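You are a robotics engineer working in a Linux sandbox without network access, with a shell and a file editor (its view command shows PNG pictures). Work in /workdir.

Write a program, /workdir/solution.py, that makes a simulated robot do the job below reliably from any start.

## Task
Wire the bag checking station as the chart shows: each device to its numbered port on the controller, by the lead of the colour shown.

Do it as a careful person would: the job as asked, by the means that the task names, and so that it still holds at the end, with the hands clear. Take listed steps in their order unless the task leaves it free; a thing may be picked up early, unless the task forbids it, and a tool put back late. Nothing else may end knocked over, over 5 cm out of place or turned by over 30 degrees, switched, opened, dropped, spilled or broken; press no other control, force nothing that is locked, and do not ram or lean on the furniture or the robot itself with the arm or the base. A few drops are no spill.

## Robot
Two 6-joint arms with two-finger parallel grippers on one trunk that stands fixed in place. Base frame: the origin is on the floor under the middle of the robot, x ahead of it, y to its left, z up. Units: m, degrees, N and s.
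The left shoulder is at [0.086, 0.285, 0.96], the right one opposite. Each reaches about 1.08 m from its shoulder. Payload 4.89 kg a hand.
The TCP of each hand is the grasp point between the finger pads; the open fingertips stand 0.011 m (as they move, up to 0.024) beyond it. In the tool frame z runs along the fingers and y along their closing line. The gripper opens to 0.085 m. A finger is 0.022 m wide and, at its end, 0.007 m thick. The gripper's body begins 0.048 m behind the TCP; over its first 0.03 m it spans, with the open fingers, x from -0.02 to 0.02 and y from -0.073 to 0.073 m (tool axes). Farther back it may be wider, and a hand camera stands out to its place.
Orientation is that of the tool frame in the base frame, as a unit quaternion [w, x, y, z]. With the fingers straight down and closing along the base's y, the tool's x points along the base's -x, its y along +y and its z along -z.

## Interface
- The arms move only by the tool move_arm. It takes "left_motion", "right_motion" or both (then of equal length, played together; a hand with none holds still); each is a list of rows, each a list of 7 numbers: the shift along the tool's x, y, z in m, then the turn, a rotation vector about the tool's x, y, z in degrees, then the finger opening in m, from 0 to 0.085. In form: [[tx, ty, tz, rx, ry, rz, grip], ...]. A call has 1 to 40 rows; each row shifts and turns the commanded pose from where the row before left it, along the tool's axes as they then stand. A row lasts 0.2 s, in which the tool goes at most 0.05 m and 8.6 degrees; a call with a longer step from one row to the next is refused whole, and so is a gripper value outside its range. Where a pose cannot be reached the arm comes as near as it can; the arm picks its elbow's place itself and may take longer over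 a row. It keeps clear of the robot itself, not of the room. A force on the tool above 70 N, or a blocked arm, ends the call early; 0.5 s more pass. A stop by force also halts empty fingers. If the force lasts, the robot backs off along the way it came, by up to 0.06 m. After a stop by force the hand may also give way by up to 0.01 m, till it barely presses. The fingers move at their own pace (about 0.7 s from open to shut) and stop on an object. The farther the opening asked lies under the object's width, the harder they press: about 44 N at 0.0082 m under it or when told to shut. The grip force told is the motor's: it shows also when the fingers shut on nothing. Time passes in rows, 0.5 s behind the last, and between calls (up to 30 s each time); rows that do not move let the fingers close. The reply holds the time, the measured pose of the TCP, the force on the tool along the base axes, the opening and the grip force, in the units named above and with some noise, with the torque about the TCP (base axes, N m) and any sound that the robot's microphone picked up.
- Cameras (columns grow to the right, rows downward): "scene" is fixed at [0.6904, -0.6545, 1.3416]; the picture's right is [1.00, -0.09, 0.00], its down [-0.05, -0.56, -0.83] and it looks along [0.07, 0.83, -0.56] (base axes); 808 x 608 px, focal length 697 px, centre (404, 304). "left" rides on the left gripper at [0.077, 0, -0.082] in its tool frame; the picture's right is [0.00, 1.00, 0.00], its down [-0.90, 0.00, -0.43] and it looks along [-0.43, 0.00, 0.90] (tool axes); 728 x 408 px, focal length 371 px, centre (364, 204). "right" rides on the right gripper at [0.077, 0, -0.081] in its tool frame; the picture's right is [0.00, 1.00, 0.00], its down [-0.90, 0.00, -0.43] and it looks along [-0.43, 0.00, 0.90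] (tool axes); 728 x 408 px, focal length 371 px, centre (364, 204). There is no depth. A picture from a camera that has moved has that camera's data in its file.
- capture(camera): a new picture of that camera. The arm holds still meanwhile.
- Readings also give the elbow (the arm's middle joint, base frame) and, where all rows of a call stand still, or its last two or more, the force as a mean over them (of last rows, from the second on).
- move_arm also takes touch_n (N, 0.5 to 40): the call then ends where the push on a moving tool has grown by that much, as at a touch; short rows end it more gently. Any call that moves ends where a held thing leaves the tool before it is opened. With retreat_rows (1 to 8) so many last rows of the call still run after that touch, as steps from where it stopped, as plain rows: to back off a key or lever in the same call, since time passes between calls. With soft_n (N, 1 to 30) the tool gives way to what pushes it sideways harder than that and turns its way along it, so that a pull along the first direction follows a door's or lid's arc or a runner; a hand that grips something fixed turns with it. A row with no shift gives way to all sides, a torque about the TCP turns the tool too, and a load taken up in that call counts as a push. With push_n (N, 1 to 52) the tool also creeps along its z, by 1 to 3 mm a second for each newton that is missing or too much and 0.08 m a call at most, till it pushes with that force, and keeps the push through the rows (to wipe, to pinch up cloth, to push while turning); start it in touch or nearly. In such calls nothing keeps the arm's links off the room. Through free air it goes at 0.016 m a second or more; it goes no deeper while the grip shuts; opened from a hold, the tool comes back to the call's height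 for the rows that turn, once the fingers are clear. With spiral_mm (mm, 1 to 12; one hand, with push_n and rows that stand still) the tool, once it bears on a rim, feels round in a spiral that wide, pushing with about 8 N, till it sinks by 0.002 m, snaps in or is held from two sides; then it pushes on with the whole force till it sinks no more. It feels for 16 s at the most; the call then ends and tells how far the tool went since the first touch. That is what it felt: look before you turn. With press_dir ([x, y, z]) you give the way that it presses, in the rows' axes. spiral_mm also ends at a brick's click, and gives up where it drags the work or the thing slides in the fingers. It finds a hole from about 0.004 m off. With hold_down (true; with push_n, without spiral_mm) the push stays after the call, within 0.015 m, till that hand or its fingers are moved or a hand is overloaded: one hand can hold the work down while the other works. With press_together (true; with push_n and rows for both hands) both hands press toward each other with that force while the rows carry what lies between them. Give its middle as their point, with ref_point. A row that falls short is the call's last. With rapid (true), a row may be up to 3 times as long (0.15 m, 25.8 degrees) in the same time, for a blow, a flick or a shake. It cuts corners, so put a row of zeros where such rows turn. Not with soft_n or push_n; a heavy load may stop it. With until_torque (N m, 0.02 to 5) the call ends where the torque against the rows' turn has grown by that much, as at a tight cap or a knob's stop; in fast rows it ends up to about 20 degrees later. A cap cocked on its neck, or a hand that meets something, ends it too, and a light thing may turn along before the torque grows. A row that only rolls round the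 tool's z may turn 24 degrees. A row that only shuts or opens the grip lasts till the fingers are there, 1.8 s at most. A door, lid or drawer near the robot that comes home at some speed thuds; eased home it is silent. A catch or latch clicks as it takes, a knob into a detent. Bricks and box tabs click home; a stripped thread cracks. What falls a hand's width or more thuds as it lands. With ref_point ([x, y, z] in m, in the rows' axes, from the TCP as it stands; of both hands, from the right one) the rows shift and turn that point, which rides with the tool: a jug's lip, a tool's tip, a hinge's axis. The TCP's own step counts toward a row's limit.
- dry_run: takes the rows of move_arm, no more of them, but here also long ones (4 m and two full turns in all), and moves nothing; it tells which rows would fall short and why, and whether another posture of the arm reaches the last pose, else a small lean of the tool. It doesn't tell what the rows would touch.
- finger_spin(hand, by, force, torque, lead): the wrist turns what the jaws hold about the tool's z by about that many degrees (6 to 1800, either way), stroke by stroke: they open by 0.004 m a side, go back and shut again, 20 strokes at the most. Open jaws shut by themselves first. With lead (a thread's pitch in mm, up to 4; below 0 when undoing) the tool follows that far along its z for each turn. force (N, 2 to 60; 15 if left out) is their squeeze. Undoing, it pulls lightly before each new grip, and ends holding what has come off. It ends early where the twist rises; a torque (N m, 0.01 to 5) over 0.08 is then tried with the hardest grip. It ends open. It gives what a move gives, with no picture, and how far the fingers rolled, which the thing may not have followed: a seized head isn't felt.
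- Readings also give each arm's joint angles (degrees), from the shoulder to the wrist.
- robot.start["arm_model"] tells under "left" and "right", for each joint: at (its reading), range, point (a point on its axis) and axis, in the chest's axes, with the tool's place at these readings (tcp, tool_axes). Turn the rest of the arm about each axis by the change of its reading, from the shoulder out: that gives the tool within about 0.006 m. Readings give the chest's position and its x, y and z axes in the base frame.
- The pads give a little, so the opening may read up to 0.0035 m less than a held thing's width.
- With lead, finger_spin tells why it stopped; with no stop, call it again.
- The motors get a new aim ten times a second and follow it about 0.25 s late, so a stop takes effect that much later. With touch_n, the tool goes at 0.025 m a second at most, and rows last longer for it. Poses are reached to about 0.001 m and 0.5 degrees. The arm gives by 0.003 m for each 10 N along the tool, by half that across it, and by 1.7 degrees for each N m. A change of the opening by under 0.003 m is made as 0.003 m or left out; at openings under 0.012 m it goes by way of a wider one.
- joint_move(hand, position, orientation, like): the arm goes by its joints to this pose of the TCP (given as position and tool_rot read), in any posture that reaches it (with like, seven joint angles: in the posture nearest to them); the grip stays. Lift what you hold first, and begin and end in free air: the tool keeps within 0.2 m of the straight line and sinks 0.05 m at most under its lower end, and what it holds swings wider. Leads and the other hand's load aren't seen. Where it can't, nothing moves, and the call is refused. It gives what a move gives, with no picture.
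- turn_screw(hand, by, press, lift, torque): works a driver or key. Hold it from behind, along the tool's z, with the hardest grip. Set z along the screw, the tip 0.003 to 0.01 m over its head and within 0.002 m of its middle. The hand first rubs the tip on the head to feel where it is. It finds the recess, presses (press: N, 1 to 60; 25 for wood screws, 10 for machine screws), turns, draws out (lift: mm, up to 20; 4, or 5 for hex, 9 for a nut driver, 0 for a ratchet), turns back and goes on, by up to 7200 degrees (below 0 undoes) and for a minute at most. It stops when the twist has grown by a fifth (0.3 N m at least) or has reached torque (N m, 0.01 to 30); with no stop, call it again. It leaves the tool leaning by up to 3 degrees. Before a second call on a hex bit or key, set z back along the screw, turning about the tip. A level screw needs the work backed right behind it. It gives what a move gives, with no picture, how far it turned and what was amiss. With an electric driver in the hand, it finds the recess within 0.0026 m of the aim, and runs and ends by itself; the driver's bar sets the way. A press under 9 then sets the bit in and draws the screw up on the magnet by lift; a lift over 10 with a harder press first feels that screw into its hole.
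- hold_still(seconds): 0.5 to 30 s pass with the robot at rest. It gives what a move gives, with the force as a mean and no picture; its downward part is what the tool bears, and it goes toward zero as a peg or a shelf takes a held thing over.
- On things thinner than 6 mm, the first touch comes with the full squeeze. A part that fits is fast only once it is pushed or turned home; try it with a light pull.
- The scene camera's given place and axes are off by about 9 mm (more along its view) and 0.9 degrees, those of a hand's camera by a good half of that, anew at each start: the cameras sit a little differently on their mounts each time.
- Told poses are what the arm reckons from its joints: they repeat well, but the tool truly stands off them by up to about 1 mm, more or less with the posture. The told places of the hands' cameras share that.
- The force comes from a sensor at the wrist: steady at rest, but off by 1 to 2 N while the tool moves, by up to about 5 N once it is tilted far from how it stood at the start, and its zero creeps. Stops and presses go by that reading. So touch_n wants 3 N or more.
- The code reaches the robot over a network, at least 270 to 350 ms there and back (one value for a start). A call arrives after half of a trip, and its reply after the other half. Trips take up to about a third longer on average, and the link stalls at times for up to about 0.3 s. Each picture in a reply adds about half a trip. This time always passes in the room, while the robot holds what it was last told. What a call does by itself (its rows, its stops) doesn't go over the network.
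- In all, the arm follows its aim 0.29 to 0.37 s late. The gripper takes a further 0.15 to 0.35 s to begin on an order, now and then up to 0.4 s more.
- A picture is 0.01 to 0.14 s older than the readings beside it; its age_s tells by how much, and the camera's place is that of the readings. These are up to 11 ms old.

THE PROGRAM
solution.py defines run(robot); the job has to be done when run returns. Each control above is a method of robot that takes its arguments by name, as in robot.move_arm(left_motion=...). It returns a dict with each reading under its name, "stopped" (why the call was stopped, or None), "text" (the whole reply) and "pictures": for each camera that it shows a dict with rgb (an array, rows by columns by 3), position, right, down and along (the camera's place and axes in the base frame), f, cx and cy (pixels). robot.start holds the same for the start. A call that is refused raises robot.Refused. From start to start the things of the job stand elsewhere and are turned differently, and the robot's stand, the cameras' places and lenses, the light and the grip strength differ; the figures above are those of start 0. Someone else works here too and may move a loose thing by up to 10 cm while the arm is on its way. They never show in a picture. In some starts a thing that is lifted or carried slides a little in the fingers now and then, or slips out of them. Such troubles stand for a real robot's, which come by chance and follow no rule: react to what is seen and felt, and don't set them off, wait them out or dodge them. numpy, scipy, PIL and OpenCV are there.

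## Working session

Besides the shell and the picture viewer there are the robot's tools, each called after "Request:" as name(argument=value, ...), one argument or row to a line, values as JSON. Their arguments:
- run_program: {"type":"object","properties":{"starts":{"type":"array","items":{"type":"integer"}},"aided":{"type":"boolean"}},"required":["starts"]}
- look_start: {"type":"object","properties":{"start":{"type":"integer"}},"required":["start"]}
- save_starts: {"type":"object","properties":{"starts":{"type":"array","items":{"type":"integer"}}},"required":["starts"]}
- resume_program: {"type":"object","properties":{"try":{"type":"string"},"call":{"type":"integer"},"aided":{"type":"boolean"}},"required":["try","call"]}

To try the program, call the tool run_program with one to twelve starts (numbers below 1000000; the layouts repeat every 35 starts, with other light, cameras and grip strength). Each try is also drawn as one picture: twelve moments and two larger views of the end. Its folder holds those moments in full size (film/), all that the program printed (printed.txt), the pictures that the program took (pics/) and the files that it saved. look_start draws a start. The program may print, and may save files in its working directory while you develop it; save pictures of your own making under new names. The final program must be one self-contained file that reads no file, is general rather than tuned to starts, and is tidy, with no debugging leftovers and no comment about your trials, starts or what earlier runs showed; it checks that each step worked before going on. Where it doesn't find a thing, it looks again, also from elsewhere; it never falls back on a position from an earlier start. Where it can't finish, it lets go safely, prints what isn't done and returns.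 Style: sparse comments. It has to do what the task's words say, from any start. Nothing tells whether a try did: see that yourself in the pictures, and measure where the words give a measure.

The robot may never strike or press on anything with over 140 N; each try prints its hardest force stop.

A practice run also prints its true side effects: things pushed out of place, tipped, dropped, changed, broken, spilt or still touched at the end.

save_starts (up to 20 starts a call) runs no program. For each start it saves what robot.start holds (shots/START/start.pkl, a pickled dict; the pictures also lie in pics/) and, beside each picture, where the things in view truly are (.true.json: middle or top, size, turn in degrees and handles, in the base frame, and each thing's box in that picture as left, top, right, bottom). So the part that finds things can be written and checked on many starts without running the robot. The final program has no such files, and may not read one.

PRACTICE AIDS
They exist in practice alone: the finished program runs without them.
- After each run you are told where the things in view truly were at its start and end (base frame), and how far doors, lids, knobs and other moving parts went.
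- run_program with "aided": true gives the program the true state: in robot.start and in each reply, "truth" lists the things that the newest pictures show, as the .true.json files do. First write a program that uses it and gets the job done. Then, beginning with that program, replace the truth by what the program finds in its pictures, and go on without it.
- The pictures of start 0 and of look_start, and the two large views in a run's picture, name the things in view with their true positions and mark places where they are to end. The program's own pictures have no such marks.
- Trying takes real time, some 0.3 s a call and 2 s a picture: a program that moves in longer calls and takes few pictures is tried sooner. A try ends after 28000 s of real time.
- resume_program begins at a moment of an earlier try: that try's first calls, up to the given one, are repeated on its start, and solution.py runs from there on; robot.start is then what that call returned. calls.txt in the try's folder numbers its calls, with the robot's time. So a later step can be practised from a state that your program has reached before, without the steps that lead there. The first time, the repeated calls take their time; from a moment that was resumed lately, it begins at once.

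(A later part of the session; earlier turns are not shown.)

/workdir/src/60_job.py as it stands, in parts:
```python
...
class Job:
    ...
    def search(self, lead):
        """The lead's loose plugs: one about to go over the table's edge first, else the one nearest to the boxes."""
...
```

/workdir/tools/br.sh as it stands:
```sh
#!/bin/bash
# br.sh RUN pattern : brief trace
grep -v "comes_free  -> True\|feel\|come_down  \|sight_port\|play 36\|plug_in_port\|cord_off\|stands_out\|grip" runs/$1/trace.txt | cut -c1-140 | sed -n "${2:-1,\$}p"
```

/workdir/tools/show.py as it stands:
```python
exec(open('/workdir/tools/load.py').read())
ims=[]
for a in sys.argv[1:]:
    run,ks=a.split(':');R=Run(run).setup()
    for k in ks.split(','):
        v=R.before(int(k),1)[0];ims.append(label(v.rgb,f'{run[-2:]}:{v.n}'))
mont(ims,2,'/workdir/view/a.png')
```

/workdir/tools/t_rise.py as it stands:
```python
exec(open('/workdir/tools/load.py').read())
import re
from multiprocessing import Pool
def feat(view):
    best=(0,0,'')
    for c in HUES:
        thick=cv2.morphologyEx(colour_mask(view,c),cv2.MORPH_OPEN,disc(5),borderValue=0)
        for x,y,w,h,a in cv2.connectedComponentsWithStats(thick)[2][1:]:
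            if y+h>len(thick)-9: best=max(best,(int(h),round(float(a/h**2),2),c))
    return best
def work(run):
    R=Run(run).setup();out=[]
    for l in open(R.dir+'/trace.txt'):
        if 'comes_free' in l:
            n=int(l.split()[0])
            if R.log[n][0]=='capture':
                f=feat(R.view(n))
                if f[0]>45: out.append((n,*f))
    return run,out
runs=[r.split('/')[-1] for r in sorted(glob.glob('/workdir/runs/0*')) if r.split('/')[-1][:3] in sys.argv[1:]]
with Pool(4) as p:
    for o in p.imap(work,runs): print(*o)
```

Request:
run_program(
  starts=[330,331,332,333,334,335,336,337,344,353,362,399],
)

```text
start 330: the program ran to its end; ended at 702 s after 300 calls; force stops 0; side effects: none; picture: runs/071_start330/film.png
truly, at the start (base frame, m): blue lead middle [0.708, 0.307, 0.745]; blue plug middle [0.664, 0.188, 0.747], turned 179.0 degrees; blue plug middle [0.711, 0.161, 0.747], turned 176.0 degrees; yellow lead middle [0.753, -0.165, 0.743]; yellow plug middle [0.677, -0.018, 0.747], turned 18.0 degrees; yellow plug middle [0.72, -0.003, 0.747], turned 19.0 degrees; red lead middle [0.726, 0.376, 0.743]; red plug middle [0.792, 0.221, 0.747], turned -150.0 degrees; red plug middle [0.807, 0.24, 0.747], turned -159.0 degrees; green lead middle [0.768, -0.014, 0.744]; green plug middle [0.811, 0.122, 0.747], turned -27.0 degrees; green plug middle [0.85, 0.087, 0.747], turned -24.0 degrees
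truly, at the end (base frame, m): blue lead middle [0.755, 0.267, 0.757]; blue plug middle [0.872, 0.186, 0.779], turned -91.0 degrees; blue plug middle [0.872, 0.315, 0.778], turned -89.0 degrees; yellow lead middle [0.739, -0.047, 0.756]; yellow plug middle [0.87, 0.135, 0.777], turned -89.0 degrees; yellow plug middle [0.87, -0.235, 0.779], turned -90.0 degrees; red lead middle [0.782, 0.279, 0.762]; red plug middle [0.87, 0.086, 0.778], turned -93.0 degrees; red plug middle [0.871, 0.455, 0.778], turned -90.0 degrees; green lead middle [0.744, -0.047, 0.758]; green plug middle [0.872, 0.035, 0.778], turned -90.0 degrees; green plug middle [0.872, -0.095, 0.778], turned -90.0 degrees; cracked wheel middle [0.771, -0.64, 0.824], turned -90.0 degrees

start 331: the program ran to its end; ended at 805 s after 347 calls; force stops 0; side effects: none; picture: runs/071_start331/film.png
truly, at the start (base frame, m): blue lead middle [0.65, 0.364, 0.743]; blue plug middle [0.69, 0.233, 0.747], turned -153.0 degrees; blue plug middle [0.732, 0.255, 0.747], turned -153.0 degrees; yellow lead middle [0.748, -0.199, 0.743]; yellow plug middle [0.688, -0.045, 0.747], turned 13.0 degrees; yellow plug middle [0.735, -0.034, 0.747], turned 13.0 degrees; red lead middle [0.771, 0.286, 0.743]; red plug middle [0.782, 0.122, 0.747], turned -168.0 degrees; red plug middle [0.829, 0.132, 0.747], turned -168.0 degrees; green lead middle [0.845, -0.169, 0.743]; green plug middle [0.789, -0.05, 0.747], turned 26.0 degrees; green plug middle [0.833, -0.03, 0.747], turned 26.0 degrees
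truly, at the end (base frame, m): blue lead middle [0.741, 0.244, 0.761]; blue plug middle [0.872, 0.185, 0.778], turned -90.0 degrees; blue plug middle [0.872, 0.315, 0.778], turned -90.0 degrees; yellow lead middle [0.739, -0.05, 0.756]; yellow plug middle [0.869, 0.135, 0.779], turned -89.0 degrees; yellow plug middle [0.87, -0.235, 0.778], turned -90.0 degrees; red lead middle [0.757, 0.272, 0.76]; red plug middle [0.87, 0.455, 0.778], turned -89.0 degrees; red plug middle [0.87, 0.085, 0.778], turned -91.0 degrees; green lead middle [0.773, -0.062, 0.765]; green plug middle [0.873, -0.095, 0.778], turned -90.0 degrees; green plug middle [0.871, 0.034, 0.778], turned -87.0 degrees
green lead: the plug does not sit well in the fingers

start 332: the program ran to its end; ended at 705 s after 308 calls; force stops 0; side effects: none; picture: runs/071_start332/film.png
truly, at the start (base frame, m): blue lead middle [0.688, 0.257, 0.743]; blue plug middle [0.709, 0.122, 0.747], turned -161.0 degrees; blue plug middle [0.754, 0.138, 0.747], turned -161.0 degrees; yellow lead middle [0.617, -0.144, 0.74]; yellow plug middle [0.69, 0.004, 0.747], turned -35.0 degrees; yellow plug middle [0.729, -0.023, 0.747], turned -35.0 degrees; red lead middle [0.859, 0.443, 0.743]; red plug middle [0.809, 0.302, 0.747], turned 146.0 degrees; red plug middle [0.849, 0.275, 0.747], turned 146.0 degrees; green lead middle [0.845, -0.047, 0.743]; green plug middle [0.809, 0.083, 0.747], turned 9.0 degrees; green plug middle [0.856, 0.091, 0.747], turned 9.0 degrees
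truly, at the end (base frame, m): blue lead middle [0.741, 0.252, 0.759]; blue plug middle [0.871, 0.185, 0.778], turned -90.0 degrees; blue plug middle [0.872, 0.315, 0.778], turned -90.0 degrees; yellow lead middle [0.74, -0.047, 0.753]; yellow plug middle [0.871, 0.135, 0.778], turned -90.0 degrees; yellow plug middle [0.87, -0.234, 0.778], turned -94.0 degrees; red lead middle [0.771, 0.271, 0.758]; red plug middle [0.87, 0.455, 0.779], turned -89.0 degrees; red plug middle [0.871, 0.085, 0.778], turned -91.0 degrees; green lead middle [0.823, -0.122, 0.776]; green plug middle [0.872, 0.033, 0.778], turned -84.0 degrees; green plug middle [0.872, -0.096, 0.778], turned -85.0 degrees

start 333: the program ran to its end; ended at 776 s after 343 calls; force stops 0; side effects: none; picture: runs/071_start333/film.png
truly, at the start (base frame, m): blue lead middle [0.685, 0.255, 0.743]; blue plug middle [0.696, 0.119, 0.747], turned -166.0 degrees; blue plug middle [0.742, 0.131, 0.747], turned -166.0 degrees; yellow lead middle [0.732, -0.211, 0.743]; yellow plug middle [0.734, -0.046, 0.747], turned -9.0 degrees; yellow plug middle [0.782, -0.053, 0.747], turned -9.0 degrees; red lead middle [0.831, 0.438, 0.743]; red plug middle [0.801, 0.284, 0.747], turned 163.0 degrees; red plug middle [0.847, 0.27, 0.747], turned 163.0 degrees; green lead middle [0.797, -0.121, 0.744]; green plug middle [0.818, 0.018, 0.747], turned -35.0 degrees; green plug middle [0.857, -0.01, 0.747], turned -35.0 degrees
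truly, at the end (base frame, m): blue lead middle [0.742, 0.259, 0.759]; blue plug middle [0.872, 0.185, 0.778], turned -90.0 degrees; blue plug middle [0.872, 0.315, 0.778], turned -90.0 degrees; yellow lead middle [0.74, -0.049, 0.757]; yellow plug middle [0.87, 0.135, 0.778], turned -89.0 degrees; yellow plug middle [0.87, -0.235, 0.778], turned -90.0 degrees; red lead middle [0.74, 0.263, 0.757]; red plug middle [0.87, 0.086, 0.778], turned -93.0 degrees; red plug middle [0.871, 0.455, 0.778], turned -89.0 degrees; green lead middle [0.747, -0.057, 0.759]; green plug middle [0.872, 0.035, 0.778], turned -90.0 degrees; green plug middle [0.872, -0.095, 0.778], turned -90.0 degrees
yellow lead: there is no room to take the plug

start 334: the program ran to its end; ended at 788 s after 330 calls; force stops 0; side effects: none; picture: runs/071_start334/film.png
truly, at the start (base frame, m): blue lead middle [0.829, 0.317, 0.743]; blue plug middle [0.807, 0.182, 0.747], turned -179.0 degrees; blue plug middle [0.855, 0.182, 0.747], turned -179.0 degrees; yellow lead middle [0.708, -0.06, 0.743]; yellow plug middle [0.649, 0.105, 0.747], turned 17.0 degrees; yellow plug middle [0.695, 0.091, 0.747], turned 19.0 degrees; red lead middle [0.824, 0.461, 0.744]; red plug middle [0.79, 0.309, 0.747], turned 161.0 degrees; red plug middle [0.836, 0.293, 0.747], turned 161.0 degrees; green lead middle [0.775, -0.022, 0.743]; green plug middle [0.748, 0.112, 0.747], turned 2.0 degrees; green plug middle [0.8, 0.113, 0.747], turned -1.0 degrees
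truly, at the end (base frame, m): blue lead middle [0.74, 0.302, 0.76]; blue plug middle [0.872, 0.235, 0.778], turned -90.0 degrees; blue plug middle [0.871, 0.365, 0.778], turned -91.0 degrees; yellow lead middle [0.74, 0.0, 0.758]; yellow plug middle [0.87, 0.186, 0.778], turned -91.0 degrees; yellow plug middle [0.87, -0.185, 0.778], turned -90.0 degrees; red lead middle [0.761, 0.32, 0.765]; red plug middle [0.87, 0.505, 0.778], turned -89.0 degrees; red plug middle [0.871, 0.135, 0.778], turned -91.0 degrees; green lead middle [0.741, 0.018, 0.758]; green plug middle [0.871, 0.084, 0.778], turned -87.0 degrees; green plug middle [0.872, -0.045, 0.778], turned -91.0 degrees; cracked wheel middle [0.771, -0.59, 0.824], turned -90.0 degrees

start 335: the program ran to its end; ended at 745 s after 313 calls; force stops 0; side effects: none; picture: runs/071_start335/film.png
truly, at the start (base frame, m): blue lead middle [0.761, 0.28, 0.743]; blue plug middle [0.709, 0.153, 0.747], turned 168.0 degrees; blue plug middle [0.756, 0.143, 0.747], turned 168.0 degrees; yellow lead middle [0.734, -0.109, 0.743]; yellow plug middle [0.649, 0.035, 0.747], turned 25.0 degrees; yellow plug middle [0.695, 0.048, 0.747], turned 14.0 degrees; red lead middle [0.837, 0.357, 0.744]; red plug middle [0.816, 0.198, 0.747], turned 176.0 degrees; red plug middle [0.864, 0.194, 0.747], turned 176.0 degrees; green lead middle [0.826, -0.112, 0.743]; green plug middle [0.772, 0.011, 0.747], turned 16.0 degrees; green plug middle [0.805, 0.023, 0.747], turned 13.0 degrees; new wheel middle [0.905, -0.415, 0.752], turned -90.0 degrees
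truly, at the end (base frame, m): blue lead middle [0.741, 0.258, 0.758]; blue plug middle [0.873, 0.185, 0.778], turned -90.0 degrees; blue plug middle [0.871, 0.315, 0.778], turned -90.0 degrees; yellow lead middle [0.74, -0.05, 0.756]; yellow plug middle [0.871, 0.135, 0.778], turned -89.0 degrees; yellow plug middle [0.87, -0.235, 0.778], turned -90.0 degrees; red lead middle [0.736, 0.265, 0.759]; red plug middle [0.871, 0.085, 0.778], turned -91.0 degrees; red plug middle [0.87, 0.455, 0.778], turned -89.0 degrees; green lead middle [0.752, -0.032, 0.758]; green plug middle [0.872, -0.095, 0.778], turned -90.0 degrees; green plug middle [0.872, 0.035, 0.778], turned -90.0 degrees

start 336: the program ran to its end; ended at 896 s after 378 calls; force stops 0; side effects: none; picture: runs/071_start336/film.png
truly, at the start (base frame, m): blue lead middle [0.666, 0.301, 0.743]; blue plug middle [0.658, 0.164, 0.747], turned -174.0 degrees; blue plug middle [0.705, 0.17, 0.747], turned -174.0 degrees; yellow lead middle [0.717, -0.085, 0.743]; yellow plug middle [0.66, 0.071, 0.747], turned 12.0 degrees; yellow plug middle [0.707, 0.08, 0.747], turned 12.0 degrees; red lead middle [0.743, 0.341, 0.743]; red plug middle [0.794, 0.184, 0.747], turned -153.0 degrees; red plug middle [0.837, 0.206, 0.747], turned -153.0 degrees; green lead middle [0.839, -0.021, 0.743]; green plug middle [0.779, 0.099, 0.747], turned 22.0 degrees; green plug middle [0.823, 0.117, 0.747], turned 22.0 degrees
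truly, at the end (base frame, m): blue lead middle [0.741, 0.252, 0.76]; blue plug middle [0.872, 0.185, 0.778], turned -91.0 degrees; yellow lead middle [0.74, -0.049, 0.757]; yellow plug middle [0.87, 0.135, 0.779], turned -91.0 degrees; yellow plug middle [0.87, -0.235, 0.778], turned -90.0 degrees; red lead middle [0.739, 0.27, 0.757]; red plug middle [0.87, 0.086, 0.779], turned -92.0 degrees; green lead middle [0.742, -0.028, 0.757]; green plug middle [0.872, 0.035, 0.778], turned -89.0 degrees; green plug middle [0.872, -0.095, 0.778], turned -90.0 degrees
yellow lead: the fingers came down on something

start 337: the program ran to its end; ended at 737 s after 305 calls; force stops 0; side effects: none; picture: runs/071_start337/film.png
truly, at the start (base frame, m): blue lead middle [0.673, 0.271, 0.743]; blue plug middle [0.655, 0.136, 0.747], turned -177.0 degrees; blue plug middle [0.703, 0.138, 0.747], turned -177.0 degrees; yellow lead middle [0.654, -0.119, 0.744]; yellow plug middle [0.633, 0.044, 0.747], turned 0.0 degrees; yellow plug middle [0.678, 0.044, 0.747], turned -5.0 degrees; red lead middle [0.857, 0.33, 0.743]; red plug middle [0.819, 0.181, 0.747], turned 157.0 degrees; red plug middle [0.863, 0.162, 0.747], turned 157.0 degrees; green lead middle [0.71, -0.115, 0.743]; green plug middle [0.768, 0.007, 0.747], turned -33.0 degrees; green plug middle [0.807, -0.017, 0.747], turned -35.0 degrees
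truly, at the end (base frame, m): blue lead middle [0.744, 0.248, 0.758]; blue plug middle [0.872, 0.185, 0.778], turned -90.0 degrees; blue plug middle [0.872, 0.315, 0.778], turned -90.0 degrees; yellow lead middle [0.739, -0.049, 0.757]; yellow plug middle [0.871, 0.135, 0.778], turned -90.0 degrees; yellow plug middle [0.87, -0.235, 0.777], turned -91.0 degrees; red lead middle [0.739, 0.266, 0.754]; red plug middle [0.87, 0.086, 0.778], turned -92.0 degrees; red plug middle [0.871, 0.455, 0.778], turned -90.0 degrees; green lead middle [0.741, -0.038, 0.759]; green plug middle [0.872, 0.035, 0.778], turned -90.0 degrees; green plug middle [0.871, -0.095, 0.778], turned -90.0 degrees; cracked wheel middle [0.771, -0.64, 0.824], turned -90.0 degrees

start 344: the program ran to its end; ended at 802 s after 356 calls; force stops 0; side effects: none; picture: runs/071_start344/film.png
truly, at the start (base frame, m): blue lead middle [0.746, 0.319, 0.743]; blue plug middle [0.67, 0.205, 0.747], turned 156.0 degrees; blue plug middle [0.714, 0.186, 0.747], turned 156.0 degrees; yellow lead middle [0.752, -0.107, 0.743]; yellow plug middle [0.675, 0.044, 0.747], turned 26.0 degrees; yellow plug middle [0.719, 0.047, 0.747], turned 13.0 degrees; red lead middle [0.84, 0.395, 0.744]; red plug middle [0.821, 0.238, 0.747], turned 171.0 degrees; red plug middle [0.868, 0.231, 0.747], turned 171.0 degrees; green lead middle [0.807, -0.147, 0.744]; green plug middle [0.792, -0.015, 0.747], turned -7.0 degrees; green plug middle [0.829, -0.01, 0.747], turned 2.0 degrees
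truly, at the end (base frame, m): blue lead middle [0.742, 0.259, 0.758]; blue plug middle [0.872, 0.185, 0.778], turned -90.0 degrees; blue plug middle [0.872, 0.315, 0.778], turned -90.0 degrees; yellow lead middle [0.765, -0.062, 0.762]; yellow plug middle [0.87, 0.135, 0.779], turned -89.0 degrees; yellow plug middle [0.87, -0.234, 0.779], turned -93.0 degrees; red lead middle [0.737, 0.262, 0.757]; red plug middle [0.871, 0.085, 0.778], turned -91.0 degrees; red plug middle [0.871, 0.455, 0.778], turned -89.0 degrees; green lead middle [0.796, -0.104, 0.763]; green plug middle [0.872, 0.034, 0.778], turned -86.0 degrees; green plug middle [0.872, -0.095, 0.778], turned -90.0 degrees

start 353: the program ran to its end; ended at 601 s after 261 calls; force stops 0; side effects: none; picture: runs/071_start353/film.png
truly, at the start (base frame, m): blue lead middle [0.614, 0.34, 0.743]; blue plug middle [0.634, 0.204, 0.747], turned -161.0 degrees; blue plug middle [0.68, 0.22, 0.747], turned -161.0 degrees; yellow lead middle [0.685, -0.136, 0.743]; yellow plug middle [0.662, 0.028, 0.747], turned -1.0 degrees; yellow plug middle [0.71, 0.027, 0.747], turned -1.0 degrees; red lead middle [0.729, 0.386, 0.743]; red plug middle [0.804, 0.239, 0.747], turned -145.0 degrees; red plug middle [0.843, 0.267, 0.747], turned -145.0 degrees; green lead middle [0.857, 0.008, 0.743]; green plug middle [0.812, 0.123, 0.747], turned 30.0 degrees; green plug middle [0.854, 0.148, 0.747], turned 30.0 degrees
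truly, at the end (base frame, m): blue lead middle [0.741, 0.303, 0.761]; blue plug middle [0.872, 0.235, 0.778], turned -90.0 degrees; blue plug middle [0.872, 0.365, 0.778], turned -90.0 degrees; yellow lead middle [0.74, 0.002, 0.754]; yellow plug middle [0.871, 0.185, 0.778], turned -90.0 degrees; red lead middle [0.74, 0.32, 0.756]; red plug middle [0.871, 0.135, 0.778], turned -90.0 degrees; red plug middle [0.871, 0.505, 0.778], turned -89.0 degrees; green lead middle [0.826, -0.071, 0.778]; green plug middle [0.872, 0.084, 0.778], turned -87.0 degrees; green plug middle [0.872, -0.047, 0.778], turned -84.0 degrees; cracked wheel middle [0.771, -0.59, 0.824], turned -90.0 degrees

start 362: the program ran to its end; ended at 616 s after 262 calls; force stops 0; side effects: none; picture: runs/071_start362/film.png
truly, at the start (base frame, m): blue lead middle [0.659, 0.264, 0.743]; blue plug middle [0.633, 0.13, 0.747], turned 179.0 degrees; blue plug middle [0.681, 0.129, 0.747], turned 179.0 degrees; yellow lead middle [0.641, -0.188, 0.743]; yellow plug middle [0.651, -0.023, 0.747], turned -12.0 degrees; yellow plug middle [0.698, -0.033, 0.747], turned -12.0 degrees; red lead middle [0.814, 0.323, 0.743]; red plug middle [0.759, 0.167, 0.747], turned 169.0 degrees; red plug middle [0.806, 0.158, 0.747], turned 169.0 degrees; green lead middle [0.834, -0.054, 0.743]; green plug middle [0.777, 0.069, 0.747], turned 18.0 degrees; green plug middle [0.822, 0.084, 0.747], turned 18.0 degrees
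truly, at the end (base frame, m): blue lead middle [0.74, 0.253, 0.76]; blue plug middle [0.871, 0.185, 0.778], turned -90.0 degrees; blue plug middle [0.871, 0.315, 0.778], turned -90.0 degrees; yellow lead middle [0.738, -0.047, 0.756]; yellow plug middle [0.87, 0.135, 0.779], turned -90.0 degrees; yellow plug middle [0.869, -0.234, 0.778], turned -94.0 degrees; red lead middle [0.741, 0.269, 0.755]; red plug middle [0.87, 0.085, 0.778], turned -91.0 degrees; red plug middle [0.871, 0.455, 0.778], turned -89.0 degrees; green lead middle [0.825, -0.12, 0.778]; green plug middle [0.872, 0.034, 0.778], turned -87.0 degrees; green plug middle [0.871, -0.097, 0.778], turned -83.0 degrees

start 399: the program ran to its end; ended at 1231 s after 574 calls; force stops 0; side effects: none; picture: runs/071_start399/film.png
truly, at the start (base frame, m): blue lead middle [0.74, 0.445, 0.743]; blue plug middle [0.661, 0.334, 0.747], turned 155.0 degrees; blue plug middle [0.704, 0.313, 0.747], turned 155.0 degrees; yellow lead middle [0.772, -0.046, 0.743]; yellow plug middle [0.68, 0.094, 0.747], turned 28.0 degrees; yellow plug middle [0.712, 0.102, 0.747], turned 25.0 degrees; red lead middle [0.83, 0.463, 0.743]; red plug middle [0.763, 0.312, 0.747], turned 164.0 degrees; red plug middle [0.81, 0.299, 0.747], turned 164.0 degrees; green lead middle [0.826, -0.031, 0.744]; green plug middle [0.818, 0.105, 0.747], turned -2.0 degrees; green plug middle [0.861, 0.102, 0.747], turned -7.0 degrees
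truly, at the end (base frame, m): blue lead middle [0.743, 0.359, 0.755]; blue plug middle [0.871, 0.285, 0.778], turned -90.0 degrees; blue plug middle [0.872, 0.415, 0.778], turned -90.0 degrees; yellow lead middle [0.784, 0.029, 0.771]; yellow plug middle [0.871, 0.235, 0.778], turned -90.0 degrees; yellow plug middle [0.871, -0.135, 0.778], turned -91.0 degrees; red lead middle [0.74, 0.366, 0.761]; red plug middle [0.871, 0.185, 0.778], turned -90.0 degrees; red plug middle [0.87, 0.554, 0.779], turned -89.0 degrees; green lead middle [0.783, 0.02, 0.785]; green plug middle [0.872, 0.005, 0.778], turned 90.0 degrees; green plug middle [0.872, 0.135, 0.778], turned 91.0 degrees; cracked wheel middle [0.771, -0.54, 0.824], turned -90.0 degrees
red lead: the plug does not sit well in the fingers
red lead: a move was stopped: stopped in row 19 (left hand): the force on the tool changed by as much as was asked; the commanded pose now lies on the row's line, as far along as the tool got
red lead: no way to take a plug was found
```

```bash
cd /workdir; for r in runs/071_*; do echo $(basename $r) rises $(grep -c "comes_free  -> True" $r/trace.txt) snags $(grep -c "comes_free  -> False" $r/trace.txt) over $(grep -c HAND_OVER $r/trace.txt) pops $(grep -c " pop" $r/trace.txt) out $(grep stands_out $r/trace.txt | tail -8 | sed 's/.*-> //' | tr '\n' ' '); done; python tools/t_rise.py 071; tools/br.sh 071_start399 | grep -v "plan_grasp\|look_again" | sed -n 7,140p | cut -c1-125
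```

```text
071_start330 rises 17 snags 0 over 0 pops 0 out -0.0003 -0.0002 -0.0007 0.0002 0.0001 -0.0003 0.0008 -0.0002
071_start331 rises 20 snags 0 over 0 pops 0 out -0.0003 -0.0004 -0.0005 0.0008 0.0000 0.0010 0.0001 -0.0005
071_start332 rises 18 snags 0 over 0 pops 0 out -0.0002 0.0000 0.0008 -0.0000 0.0002 0.0003 0.0003 0.0003
071_start333 rises 19 snags 0 over 0 pops 0 out 0.0002 0.0001 0.0003 0.0002 0.0004 -0.0004 -0.0000 -0.0001
071_start334 rises 20 snags 0 over 0 pops 0 out -0.0000 0.0009 0.0000 0.0001 -0.0001 0.0007 -0.0001 -0.0007
071_start335 rises 21 snags 0 over 0 pops 0 out 0.0004 0.0007 -0.0000 -0.0003 -0.0001 -0.0005 0.0003 -0.0003
071_start336 rises 22 snags 0 over 0 pops 0 out 0.0016 0.0001 0.0004 -0.0004 -0.0004 -0.0008 0.0001 0.0011
071_start337 rises 18 snags 0 over 0 pops 0 out 0.0002 -0.0001 -0.0003 -0.0002 -0.0001 -0.0005 0.0004 0.0006
071_start344 rises 22 snags 0 over 0 pops 0 out 0.0002 -0.0002 -0.0005 -0.0005 -0.0006 0.0004 0.0001 0.0000
071_start353 rises 15 snags 0 over 0 pops 0 out -0.0004 -0.0002 -0.0001 -0.0002 0.0002 -0.0002 0.0005 -0.0001
071_start362 rises 15 snags 0 over 0 pops 0 out -0.0001 0.0006 0.0007 -0.0005 0.0005 0.0005 0.0010 0.0009
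071_start399 rises 36 snags 1 over 0 pops 0 out -0.0006 -0.0003 0.0011 -0.0005 -0.0002 0.0001 -0.0000 -0.0001
071_start330 [(205, 52, 1.18, 'red'), (248, 50, 1.35, 'red'), (277, 65, 0.88, 'red')]
071_start331 [(83, 50, 1.22, 'red'), (179, 53, 1.16, 'red'), (326, 56, 0.56, 'red')]
071_start332 [(220, 61, 1.0, 'red'), (260, 53, 1.08, 'red')]
071_start333 [(326, 48, 0.88, 'red')]
071_start334 [(140, 48, 1.25, 'red'), (201, 49, 1.44, 'red'), (307, 60, 0.6, 'red')]
071_start335 [(125, 47, 1.39, 'red'), (182, 46, 1.12, 'red'), (284, 59, 1.06, 'red')]
071_start336 [(152, 91, 0.56, 'yellow'), (234, 56, 1.11, 'red'), (300, 56, 0.71, 'red'), (353, 61, 0.99, 'red')]
071_start337 [(97, 63, 1.0, 'red'), (155, 60, 0.79, 'red')]
071_start344 []
071_start353 [(169, 55, 1.11, 'red'), (212, 53, 1.13, 'red')]
071_start362 [(127, 63, 0.98, 'red'), (169, 55, 0.61, 'red'), (239, 69, 0.82, 'red')]
071_start399 [(244, 60, 0.78, 'red'), (454, 68, 0.81, 'red'), (551, 64, 0.93, 'red')]
 45   find_plugs  -> g(0.8176,0.1032,0.7468 h90 p4 r-4 f0.87) g(0.8604,0.1004,0.7468 h82 p-1 r-4 f0.86) 
 45   best  -> D(s0.230 G(0.814,-0.131 h-16 t0 w0.016 c0) swing-30 draw0.07 -> g(0.8142,0.0478,0.7468 h49 p0 r0 f0.00)) 
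 45   order  -> yellow red blue green 
 45 STEP yellow
 51   find_plugs  -> y(0.6792,0.0942,0.7467 h118 p0 r0 f0.90) y(0.7112,0.1018,0.7468 h114 p-4 r-0 f0.87) 
 51 CONNECT yellow right y(0.7112,0.1018,0.7468 h114 p-4 r-0 f0.87) P(-0.1349,0.7776)
 59   fit_held  -> y(0.8474,-0.1355,0.7761 h1 p0 r-0 f0.91) 
 67 STEP yellow
 73   find_plugs  -> y(0.6962,0.0625,0.7467 h118 p-2 r0 f0.93) 
 73 CONNECT yellow left y(0.6962,0.0625,0.7467 h118 p-2 r0 f0.93) P(0.2356,0.7763)
 82   fit_held  -> y(0.8442,0.2363,0.7755 h1 p0 r-0 f0.89) 
 89 STEP red
 95   find_plugs  -> r(0.7629,0.3120,0.7466 h-106 p2 r0 f0.94) r(0.8091,0.2992,0.7466 h-106 p1 r-0 f0.94) 
 95   best  -> L(G(0.809,0.299 h74 t0 w0.023 c12) swing-7 draw0 -> r(0.7641,0.2392,0.7466 h-113 p0 r0 f0.00)) 
104 STEP red
110   find_plugs  -> r(0.7520,0.2816,0.7466 h-91 p1 r0 f0.94) r(0.7647,0.2388,0.7466 h-112 p-1 r0 f0.93) 
110 CONNECT red left r(0.7647,0.2388,0.7466 h-112 p-1 r0 f0.93) P(0.5560,0.7764)
118   fit_held  -> r(0.8489,0.5556,0.7730 h0 p-0 r-0 f0.84) 
124   play spiral [0.856  0.5586 0.8087] [-0.8, 0.2, 0.1] None d): the held thing left the tool; the commanded pose is now th
141   !! fit_held the plug does not sit well in the fingers
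143   play 5.5 [0.8662 0.557  0.8141] [-4.4, 0.6, 0.5] None d): the force on the tool changed by as much as was asked; the c
143   comes_free  -> False 
143 SHED left
147 STEP red
153   find_plugs  -> r(0.7524,0.3561,0.7466 h-104 p4 r0 f0.95) r(0.8766,0.5857,0.7467 h169 p-1 r0 f0.25) 
153   best  -> None 
153   best  -> None 
153 CONNECT red left r(0.7524,0.3561,0.7466 h-104 p4 r0 f0.95) P(0.5557,0.7766)
160   play 9 [0.825  0.5553 0.804 ] [-2.6, 0.1, -0.9] None nd): the force on the tool changed by as much as was asked; the 
160   !! carry a move was stopped: stopped in row 19 (left hand): the force on the tool changed by as much as was asked; the 
165 STEP red
171   find_plugs  -> r(0.7980,0.5330,0.7465 h-40 p-2 r0 f0.84) r(0.8749,0.5845,0.7467 h169 p-2 r0 f0.26) 
171   best  -> None 
171   best  -> None 
171   best  -> L(G(0.804,0.528 h-40 t0 w0.023 c50) swing-63 draw0 -> r(0.6780,0.4730,0.7465 h-103 p0 r0 f0.00)) 
180 STEP red
186   find_plugs  -> r(0.6781,0.4716,0.7466 h-103 p2 r0 f0.88) r(0.8755,0.5850,0.7467 h169 p-2 r-0 f0.27) 
186   best  -> None 
186   best  -> None 
186 CONNECT red left r(0.6781,0.4716,0.7466 h-103 p2 r0 f0.88) P(0.1856,0.7764)
194   fit_held  -> r(0.8452,0.1863,0.7744 h-1 p-0 r-0 f0.93) 
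201 STEP red
207   find_plugs  -> r(0.8765,0.5854,0.7467 h169 p-2 r-0 f0.25) 
207   best  -> None 
207   best  -> None 
207   !! step no way to take a plug was found
207 STEP blue
213   find_plugs  -> b(0.6605,0.3325,0.7466 h-115 p-2 r0 f0.62) b(0.7036,0.3134,0.7466 h-115 p2 r-2 f0.56) 
213   best  -> L(G(0.707,0.321 h65 t0 w0.025 c27) swing34 draw0 -> b(0.7786,0.2984,0.7466 h-81 p0 r0 f0.00)) 
222 STEP blue
228   find_plugs  -> b(0.7796,0.2995,0.7465 h-83 p-1 r4 f0.85) b(0.6603,0.3324,0.7466 h-114 p4 r1 f0.61) 
228 CONNECT blue left b(0.7796,0.2995,0.7465 h-83 p-1 r4 f0.85) P(0.4159,0.7764)
236   fit_held  -> b(0.8440,0.4168,0.7737 h-0 p0 r0 f0.95) 
244 STEP blue
250   find_plugs  -> b(0.6631,0.3363,0.7466 h-105 p-1 r-0 f0.61) 
250   best  -> D(s0.020 G(0.674,0.379 h80 t0 w0.016 c0) swing-30 draw0.07 -> b(0.7118,0.3866,0.7466 h-135 p0 r0 f0.00)) 
259 STEP blue
265   find_plugs  -> b(0.7256,0.3637,0.7465 h-92 p4 r5 f0.89) 
265 CONNECT blue left b(0.7256,0.3637,0.7465 h-92 p4 r5 f0.89) P(0.2857,0.7764)
273   fit_held  -> b(0.8430,0.2858,0.7742 h-0 p0 r0 f0.97) 
280 STEP green
287   find_plugs  -> g(0.8714,0.1947,0.7467 h74 p-2 r-1 f0.59) g(0.8459,0.2256,0.7467 h62 p-3 r-1 f0.40) 
287   best  -> D(s0.150 G(0.814,0.034 h56 t0 w0.016 c0) swing-15 draw0.09 -> g(0.8202,0.1207,0.7467 h55 p0 r0 f0.00)) 
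296 STEP green
302   find_plugs  -> g(0.8144,0.1275,0.7468 h77 p7 r-5 f0.58) g(0.8293,0.1113,0.7468 h51 p-1 r-4 f0.47) 
302   best  -> D(s0.030 G(0.802,0.066 h73 t0 w0.016 c0) swing0 draw0.03 -> g(0.8136,0.0857,0.7468 h53 p0 r0 f0.00)) 
311 STEP green
317   find_plugs  -> g(0.7920,0.1170,0.7468 h84 p8 r-3 f0.81) g(0.8109,0.0976,0.7468 h61 p0 r-5 f0.80) 
317   best  -> D(s0.040 G(0.784,0.039 h80 t0 w0.016 c0) swing-60 draw0.12 -> g(0.6914,0.0866,0.7468 h2 p0 r0 f0.00)) 
326 STEP green
332   find_plugs  -> g(0.6867,0.1221,0.7468 h86 p3 r-4 f0.93) g(0.7989,0.1457,0.7467 h80 p2 r-7 f0.91) 
332 CONNECT green right g(0.7989,0.1457,0.7467 h80 p2 r-7 f0.91) P(0.0053,0.7776)
340   fit_held  -> g(0.8416,0.0039,0.7776 h0 p-0 r-0 f0.95) 
348 STEP green
354   find_plugs  -> g(0.6967,0.0869,0.7468 h85 p3 r-5 f0.91) 
354 CONNECT green left g(0.6967,0.0869,0.7468 h85 p3 r-5 f0.91) P(0.1354,0.7762)
363   fit_held  -> g(0.8436,0.1362,0.7744 h0 p-0 r-0 f0.96) 
375 PRESS_HOME left r(0.8706,0.5557,0.7766 h0 p0 r0 f0.00) P(0.5557,0.7766)
402 PRESS_HOME left r(0.8706,0.5557,0.7766 h0 p0 r0 f0.00) P(0.5557,0.7766)
455 PRESS_HOME left r(0.8706,0.5557,0.7766 h0 p0 r0 f0.00) P(0.5557,0.7766)
510 STEP red
519   find_plugs  -> r(0.8300,0.5516,0.7468 h72 p3 r0 f0.81) 
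519   best  -> L(G(0.829,0.550 h72 t30 w0.023 c73) swing28 draw0 -> r(0.7700,0.5666,0.7468 h101 p0 r0 f0.00)) 
528 STEP red
534   find_plugs  -> r(0.7706,0.5672,0.7467 h98 p1 r-0 f0.87) 
534 CONNECT red left r(0.7706,0.5672,0.7467 h98 p1 r-0 f0.87) P(0.5557,0.7766)
542   fit_held  -> r(0.8393,0.5562,0.7791 h0 p-0 r-0 f0.85) 
544   play 10 [0.8561 0.5548 0.794 ] [-0.4, -0.1, -0.8] None d): the force on the tool changed by as much as was asked; the c
545   play spiral [0.8579 0.5543 0.7971] [-5.0, 10.2, -9.8] None 
574 END t 1231.0 cpu 46.5
```

View /workdir/runs/071_start399/film.png

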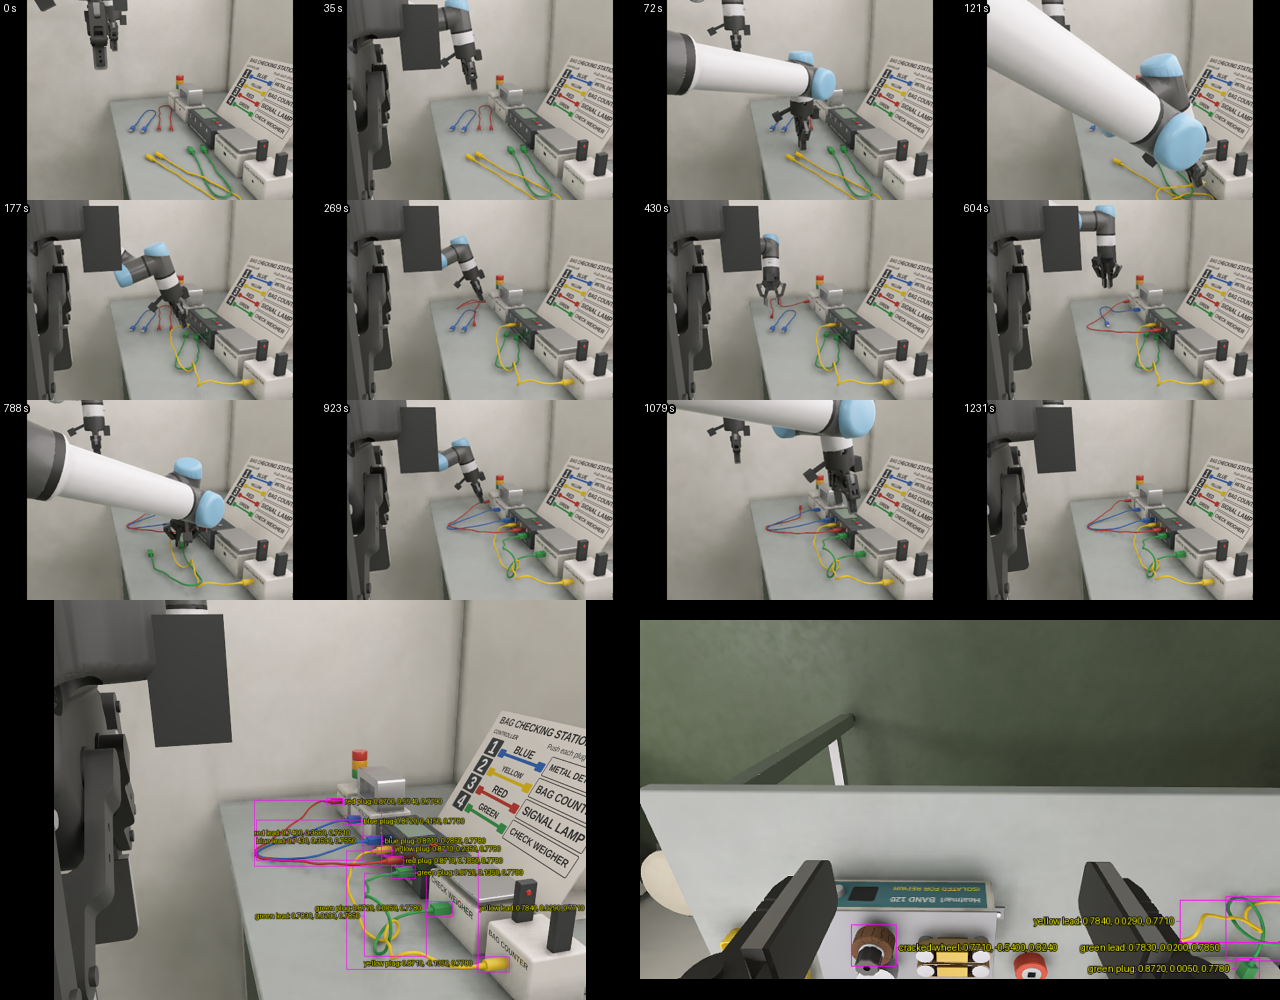

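```bash
cd /workdir && awk '($1>=116 && $1<=147) || ($1>=370 && $1<=403) || ($1>=425 && $1<=432) || ($1>=470 && $1<=484)' runs/071_start399/trace.txt | cut -c1-135 | grep -v "plug_in_port" | awk '!/play 36/ || (++n%3==1)'; python tools/show.py 071_start399:118,141,372,399,427,482
```

```text
116   grip left 0.0000 -> None (0.0127, 23.9)
118   fit_held  -> r(0.8489,0.5556,0.7730 h0 p-0 r-0 f0.84) 
118   sight_port  -> [0.8846, 0.5557, 0.7766] 
120   feel  -> False [0.8471 0.5552 0.807 ] F[-0.6, 0.2, -0.7]
121   play 36 [0.8495 0.5544 0.8062] [-3.1, 0.3, 0.1] None 
124   play spiral [0.856  0.5586 0.8087] [-0.8, 0.2, 0.1] None d): the held thing left the tool; the commanded pose is now the 
125   play 36 [0.8586 0.5588 0.8089] [-0.2, 0.1, -0.1] None 
128   play 36 [0.8665 0.5583 0.8093] [-4.2, -0.4, 1.5] None 
131   play 36 [0.8668 0.5582 0.809 ] [-14.1, -0.4, 0.7] None 
134   play 36 [0.8668 0.5581 0.8091] [-23.0, 0.4, 1.6] None 
137   play 36 [0.8672 0.5583 0.8094] [-29.7, -0.6, 1.7] None 
140   play 36 [0.8669 0.5581 0.8094] [-32.2, 0.3, 1.9] None 
141   !! fit_held the plug does not sit well in the fingers
142   grip left 0.0120 -> None (0.0121, 0.0)
143   play 5.5 [0.8662 0.557  0.8141] [-4.4, 0.6, 0.5] None d): the force on the tool changed by as much as was asked; the c
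143   comes_free  -> False 
143 SHED left
147   comes_free  -> True 
147 STEP red
370   comes_free  -> True 
372   stands_out left r(0.8706,0.5557,0.7766 h0 p0 r0 f0.00) -> 0.0070 
374   comes_free  -> True 
375 PRESS_HOME left r(0.8706,0.5557,0.7766 h0 p0 r0 f0.00) P(0.5557,0.7766)
376   grip left 0.0240 -> None (0.0239, 0.0)
378   grip left 0.0000 -> None (0.0037, 22.7)
381   play 36 [0.8321 0.5554 0.7933] [-16.7, 0.9, -0.9] None 
384   play 36 [0.8337 0.5555 0.7914] [-30.8, 0.2, -0.9] None 
387   play 36 [0.8341 0.5555 0.7903] [-30.5, 0.6, -0.7] None 
390   play 36 [0.8344 0.5554 0.7901] [-30.3, -0.2, -0.8] None 
393   play 36 [0.8342 0.5553 0.7895] [-31.7, -0.6, -0.8] None 
396   play 36 [0.8344 0.5554 0.7895] [-30.0, 0.1, -0.8] None 
397   grip left 0.0157 -> None (0.0161, 0.1)
399   comes_free  -> True 
401   stands_out left r(0.8706,0.5557,0.7766 h0 p0 r0 f0.00) -> 0.0077 
402 PRESS_HOME left r(0.8706,0.5557,0.7766 h0 p0 r0 f0.00) P(0.5557,0.7766)
403   grip left 0.0240 -> None (0.0236, 0.2)
426   comes_free  -> True 
428   stands_out left r(0.8706,0.5557,0.7766 h0 p0 r0 f0.00) -> 0.0077 
430   stands_out left b(0.8708,0.4156,0.7765 h0 p0 r0 f0.00) -> 0.0001 
432   stands_out left b(0.8710,0.2856,0.7764 h0 p0 r0 f0.00) -> 0.0011 
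472   play 36 [0.835  0.5551 0.791 ] [-28.8, 1.7, -0.6] None 
475   play 36 [0.834  0.5542 0.7899] [-31.1, -0.9, -0.3] None 
477   grip left 0.0151 -> None (0.0152, 0.0)
479   comes_free  -> True 
```

View /workdir/view/a.png

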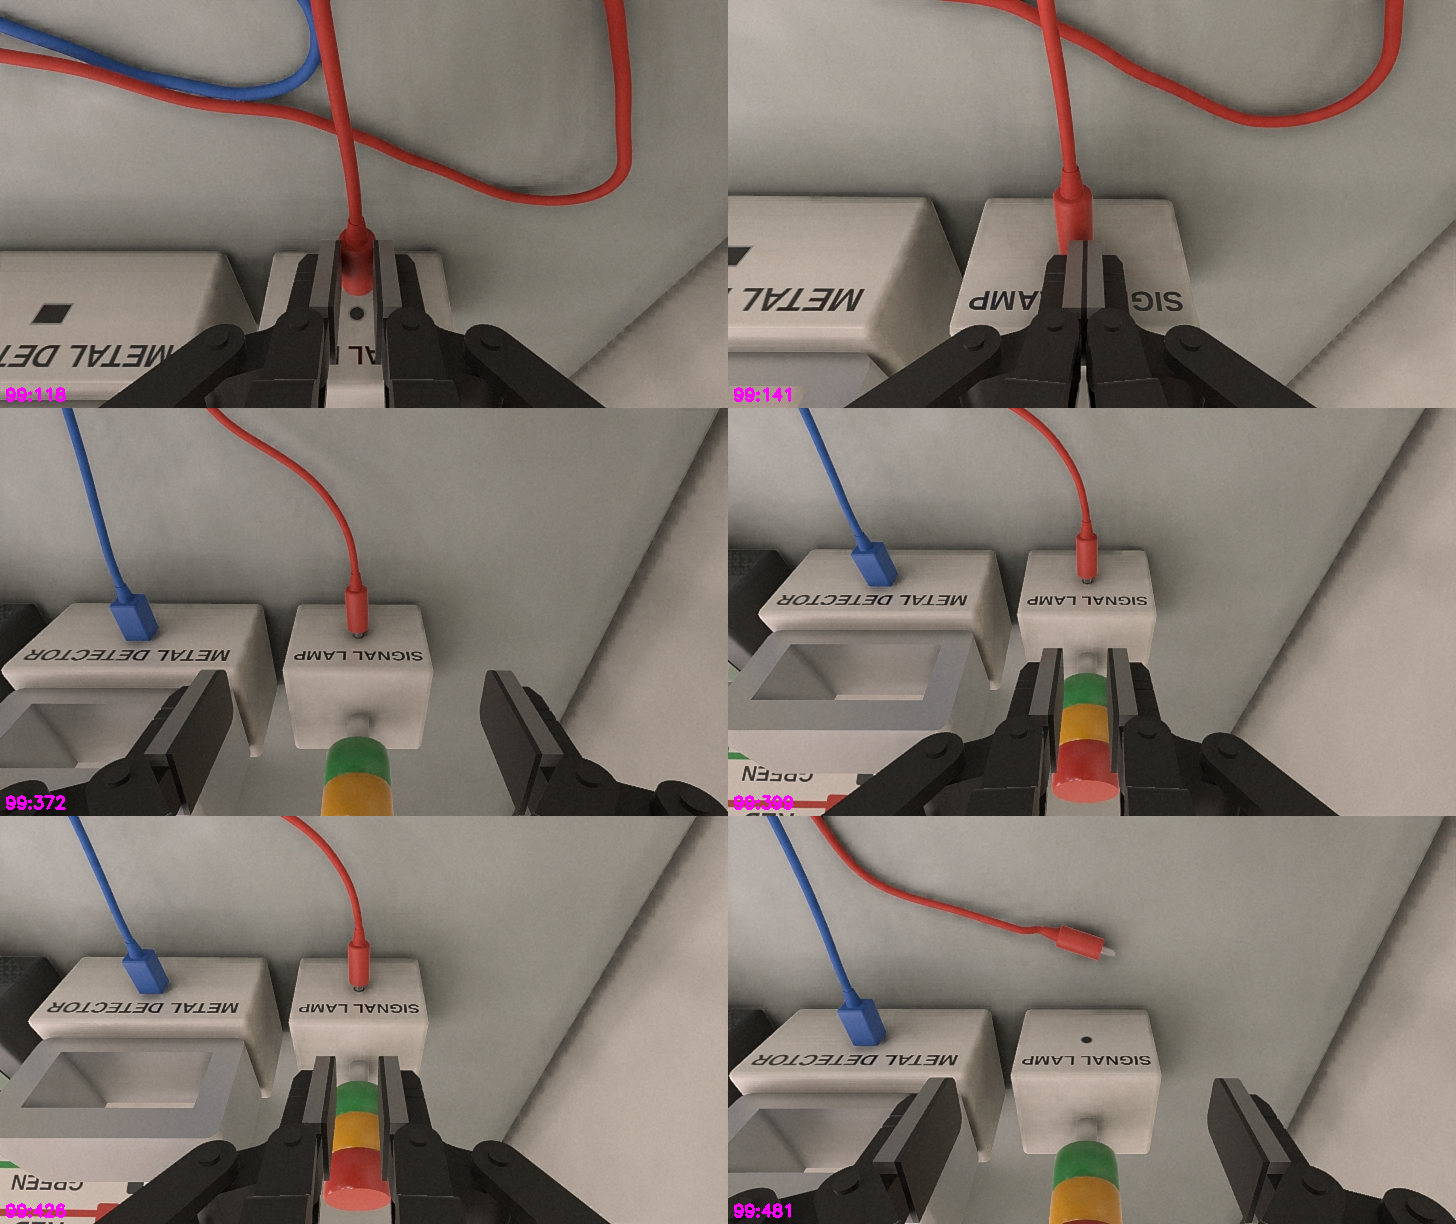

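```bash
cd /workdir && for f in runs/0[3-7]*/trace.txt; do awk -v r=$(basename $(dirname $f)) '/stands_out/{v=$NF; if (pend) {print r, prev, "=>", v; pend=0} if (v!="None" && v+0>0.0013) {pend=1; prev=$1" "$4" "v}} ' $f; done | cut -c1-100; echo; grep -l "play spiral" runs/0[3-7]*/trace.txt | wc -l; grep -h "play spiral" runs/0[3-7]*/trace.txt | wc -l;  grep "play \(spiral\|36\|10\).*held thing" runs/0[3-7]*/trace.txt | cut -c1-100; python - <<'E'
import re,glob,numpy as np,pickle
rows=[]
for f in sorted(glob.glob('/workdir/runs/0[4-7]*/trace.txt')):
    L=open(f).read().split('\n')
    for i,l in enumerate(L):
        m=re.search(r'fit_held  -> (\w)\(([-\d.]+),([-\d.]+),([-\d.]+) h\S+ p(\S+)',l)
        if m:
            fe=next((x for x in L[i+1:i+4] if 'feel' in x),None)
            if not fe: continue
            z=float(re.search(r'\[([^\]]+)\]',fe)[1].split()[2])
            nxt=next((k for k in range(i+1,len(L)) if 'STEP' in L[k] or 'fit_held' in L[k] or 'plug_in_port' in L[k]),len(L))
            rows.append((z,m[1],any('snap' in x for x in L[i:nxt]),any('spiral' in x for x in L[i:nxt]),f.split('/')[3],l.split()[0],m[5]))
z=np.array([r[0] for r in rows]);print(len(z),np.percentile(z,[0,1,10,50,90,99,100]))
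for r in sorted(rows)[-14:]: print(r)
E
```

```text
035_start190 361 g(0.8707,0.0360,0.7773 0.0022 => 0.0001
041_start209 274 g(0.8698,0.0354,0.7772 0.0014 => -0.0001
050_start247 321 y(0.8711,-0.1838,0.7775 0.0014 => -0.0003
050_start260 309 g(0.8721,0.0352,0.7778 0.0014 => -0.0002
050_start270 296 r(0.8716,0.0849,0.7779 0.0018 => -0.0001
050_start277 400 r(0.8712,0.1355,0.7767 0.0024 => 0.0029
050_start277 427 r(0.8712,0.1355,0.7767 0.0029 => 0.0008
052_start289 265 y(0.8712,-0.2353,0.7771 0.0014 => 0.0003
054_start296 344 g(0.8714,0.0355,0.7793 0.0027 => 0.0002
054_start306 363 g(0.8718,-0.0936,0.7788 0.0017 => 0.0004
059_start364 341 y(0.8703,0.2352,0.7770 0.0025 => -0.0005
070_start341 350 b(0.8713,0.1857,0.7774 0.0014 => 0.0002
071_start336 326 b(0.8714,0.3155,0.7759 0.0016 => 0.0001
071_start399 372 r(0.8706,0.5557,0.7766 0.0070 => 0.0077
071_start399 401 r(0.8706,0.5557,0.7766 0.0077 => 0.0077
071_start399 428 r(0.8706,0.5557,0.7766 0.0077 => 0.0001
071_start399 452 r(0.8706,0.5557,0.7766 0.0077 => None

39
65
runs/071_start399/trace.txt:124   play spiral [0.856  0.5586 0.8087] [-0.8, 0.2, 0.1] None d): the h
505 [0.7691   0.795008 0.79754  0.7984   0.79966  0.802568 0.8096  ]
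(0.801, 'y', True, True, '071_start336', '182', '0')
(0.8011, 'r', True, True, '071_start336', '222', '-0')
(0.8011, 'y', True, True, '053_start315', '110', '0')
(0.8012, 'y', True, True, '040_start224', '39', '-0')
(0.8013, 'g', True, False, '071_start337', '242', '-0')
(0.8015, 'y', True, True, '041_start212', '154', '-0')
(0.8017, 'y', True, False, '071_start399', '59', '0')
(0.8018, 'r', True, True, '053_start315', '163', '0')
(0.8026, 'y', True, True, '071_start337', '192', '0')
(0.8034, 'y', True, False, '052_start294', '57', '0')
(0.8037, 'g', True, True, '050_start272', '92', '13')
(0.8062, 'y', True, True, '040_start224', '14', '0')
(0.807, 'r', False, True, '071_start399', '118', '-0')
(0.8096, 'g', False, True, '041_start201', '91', '8')
```

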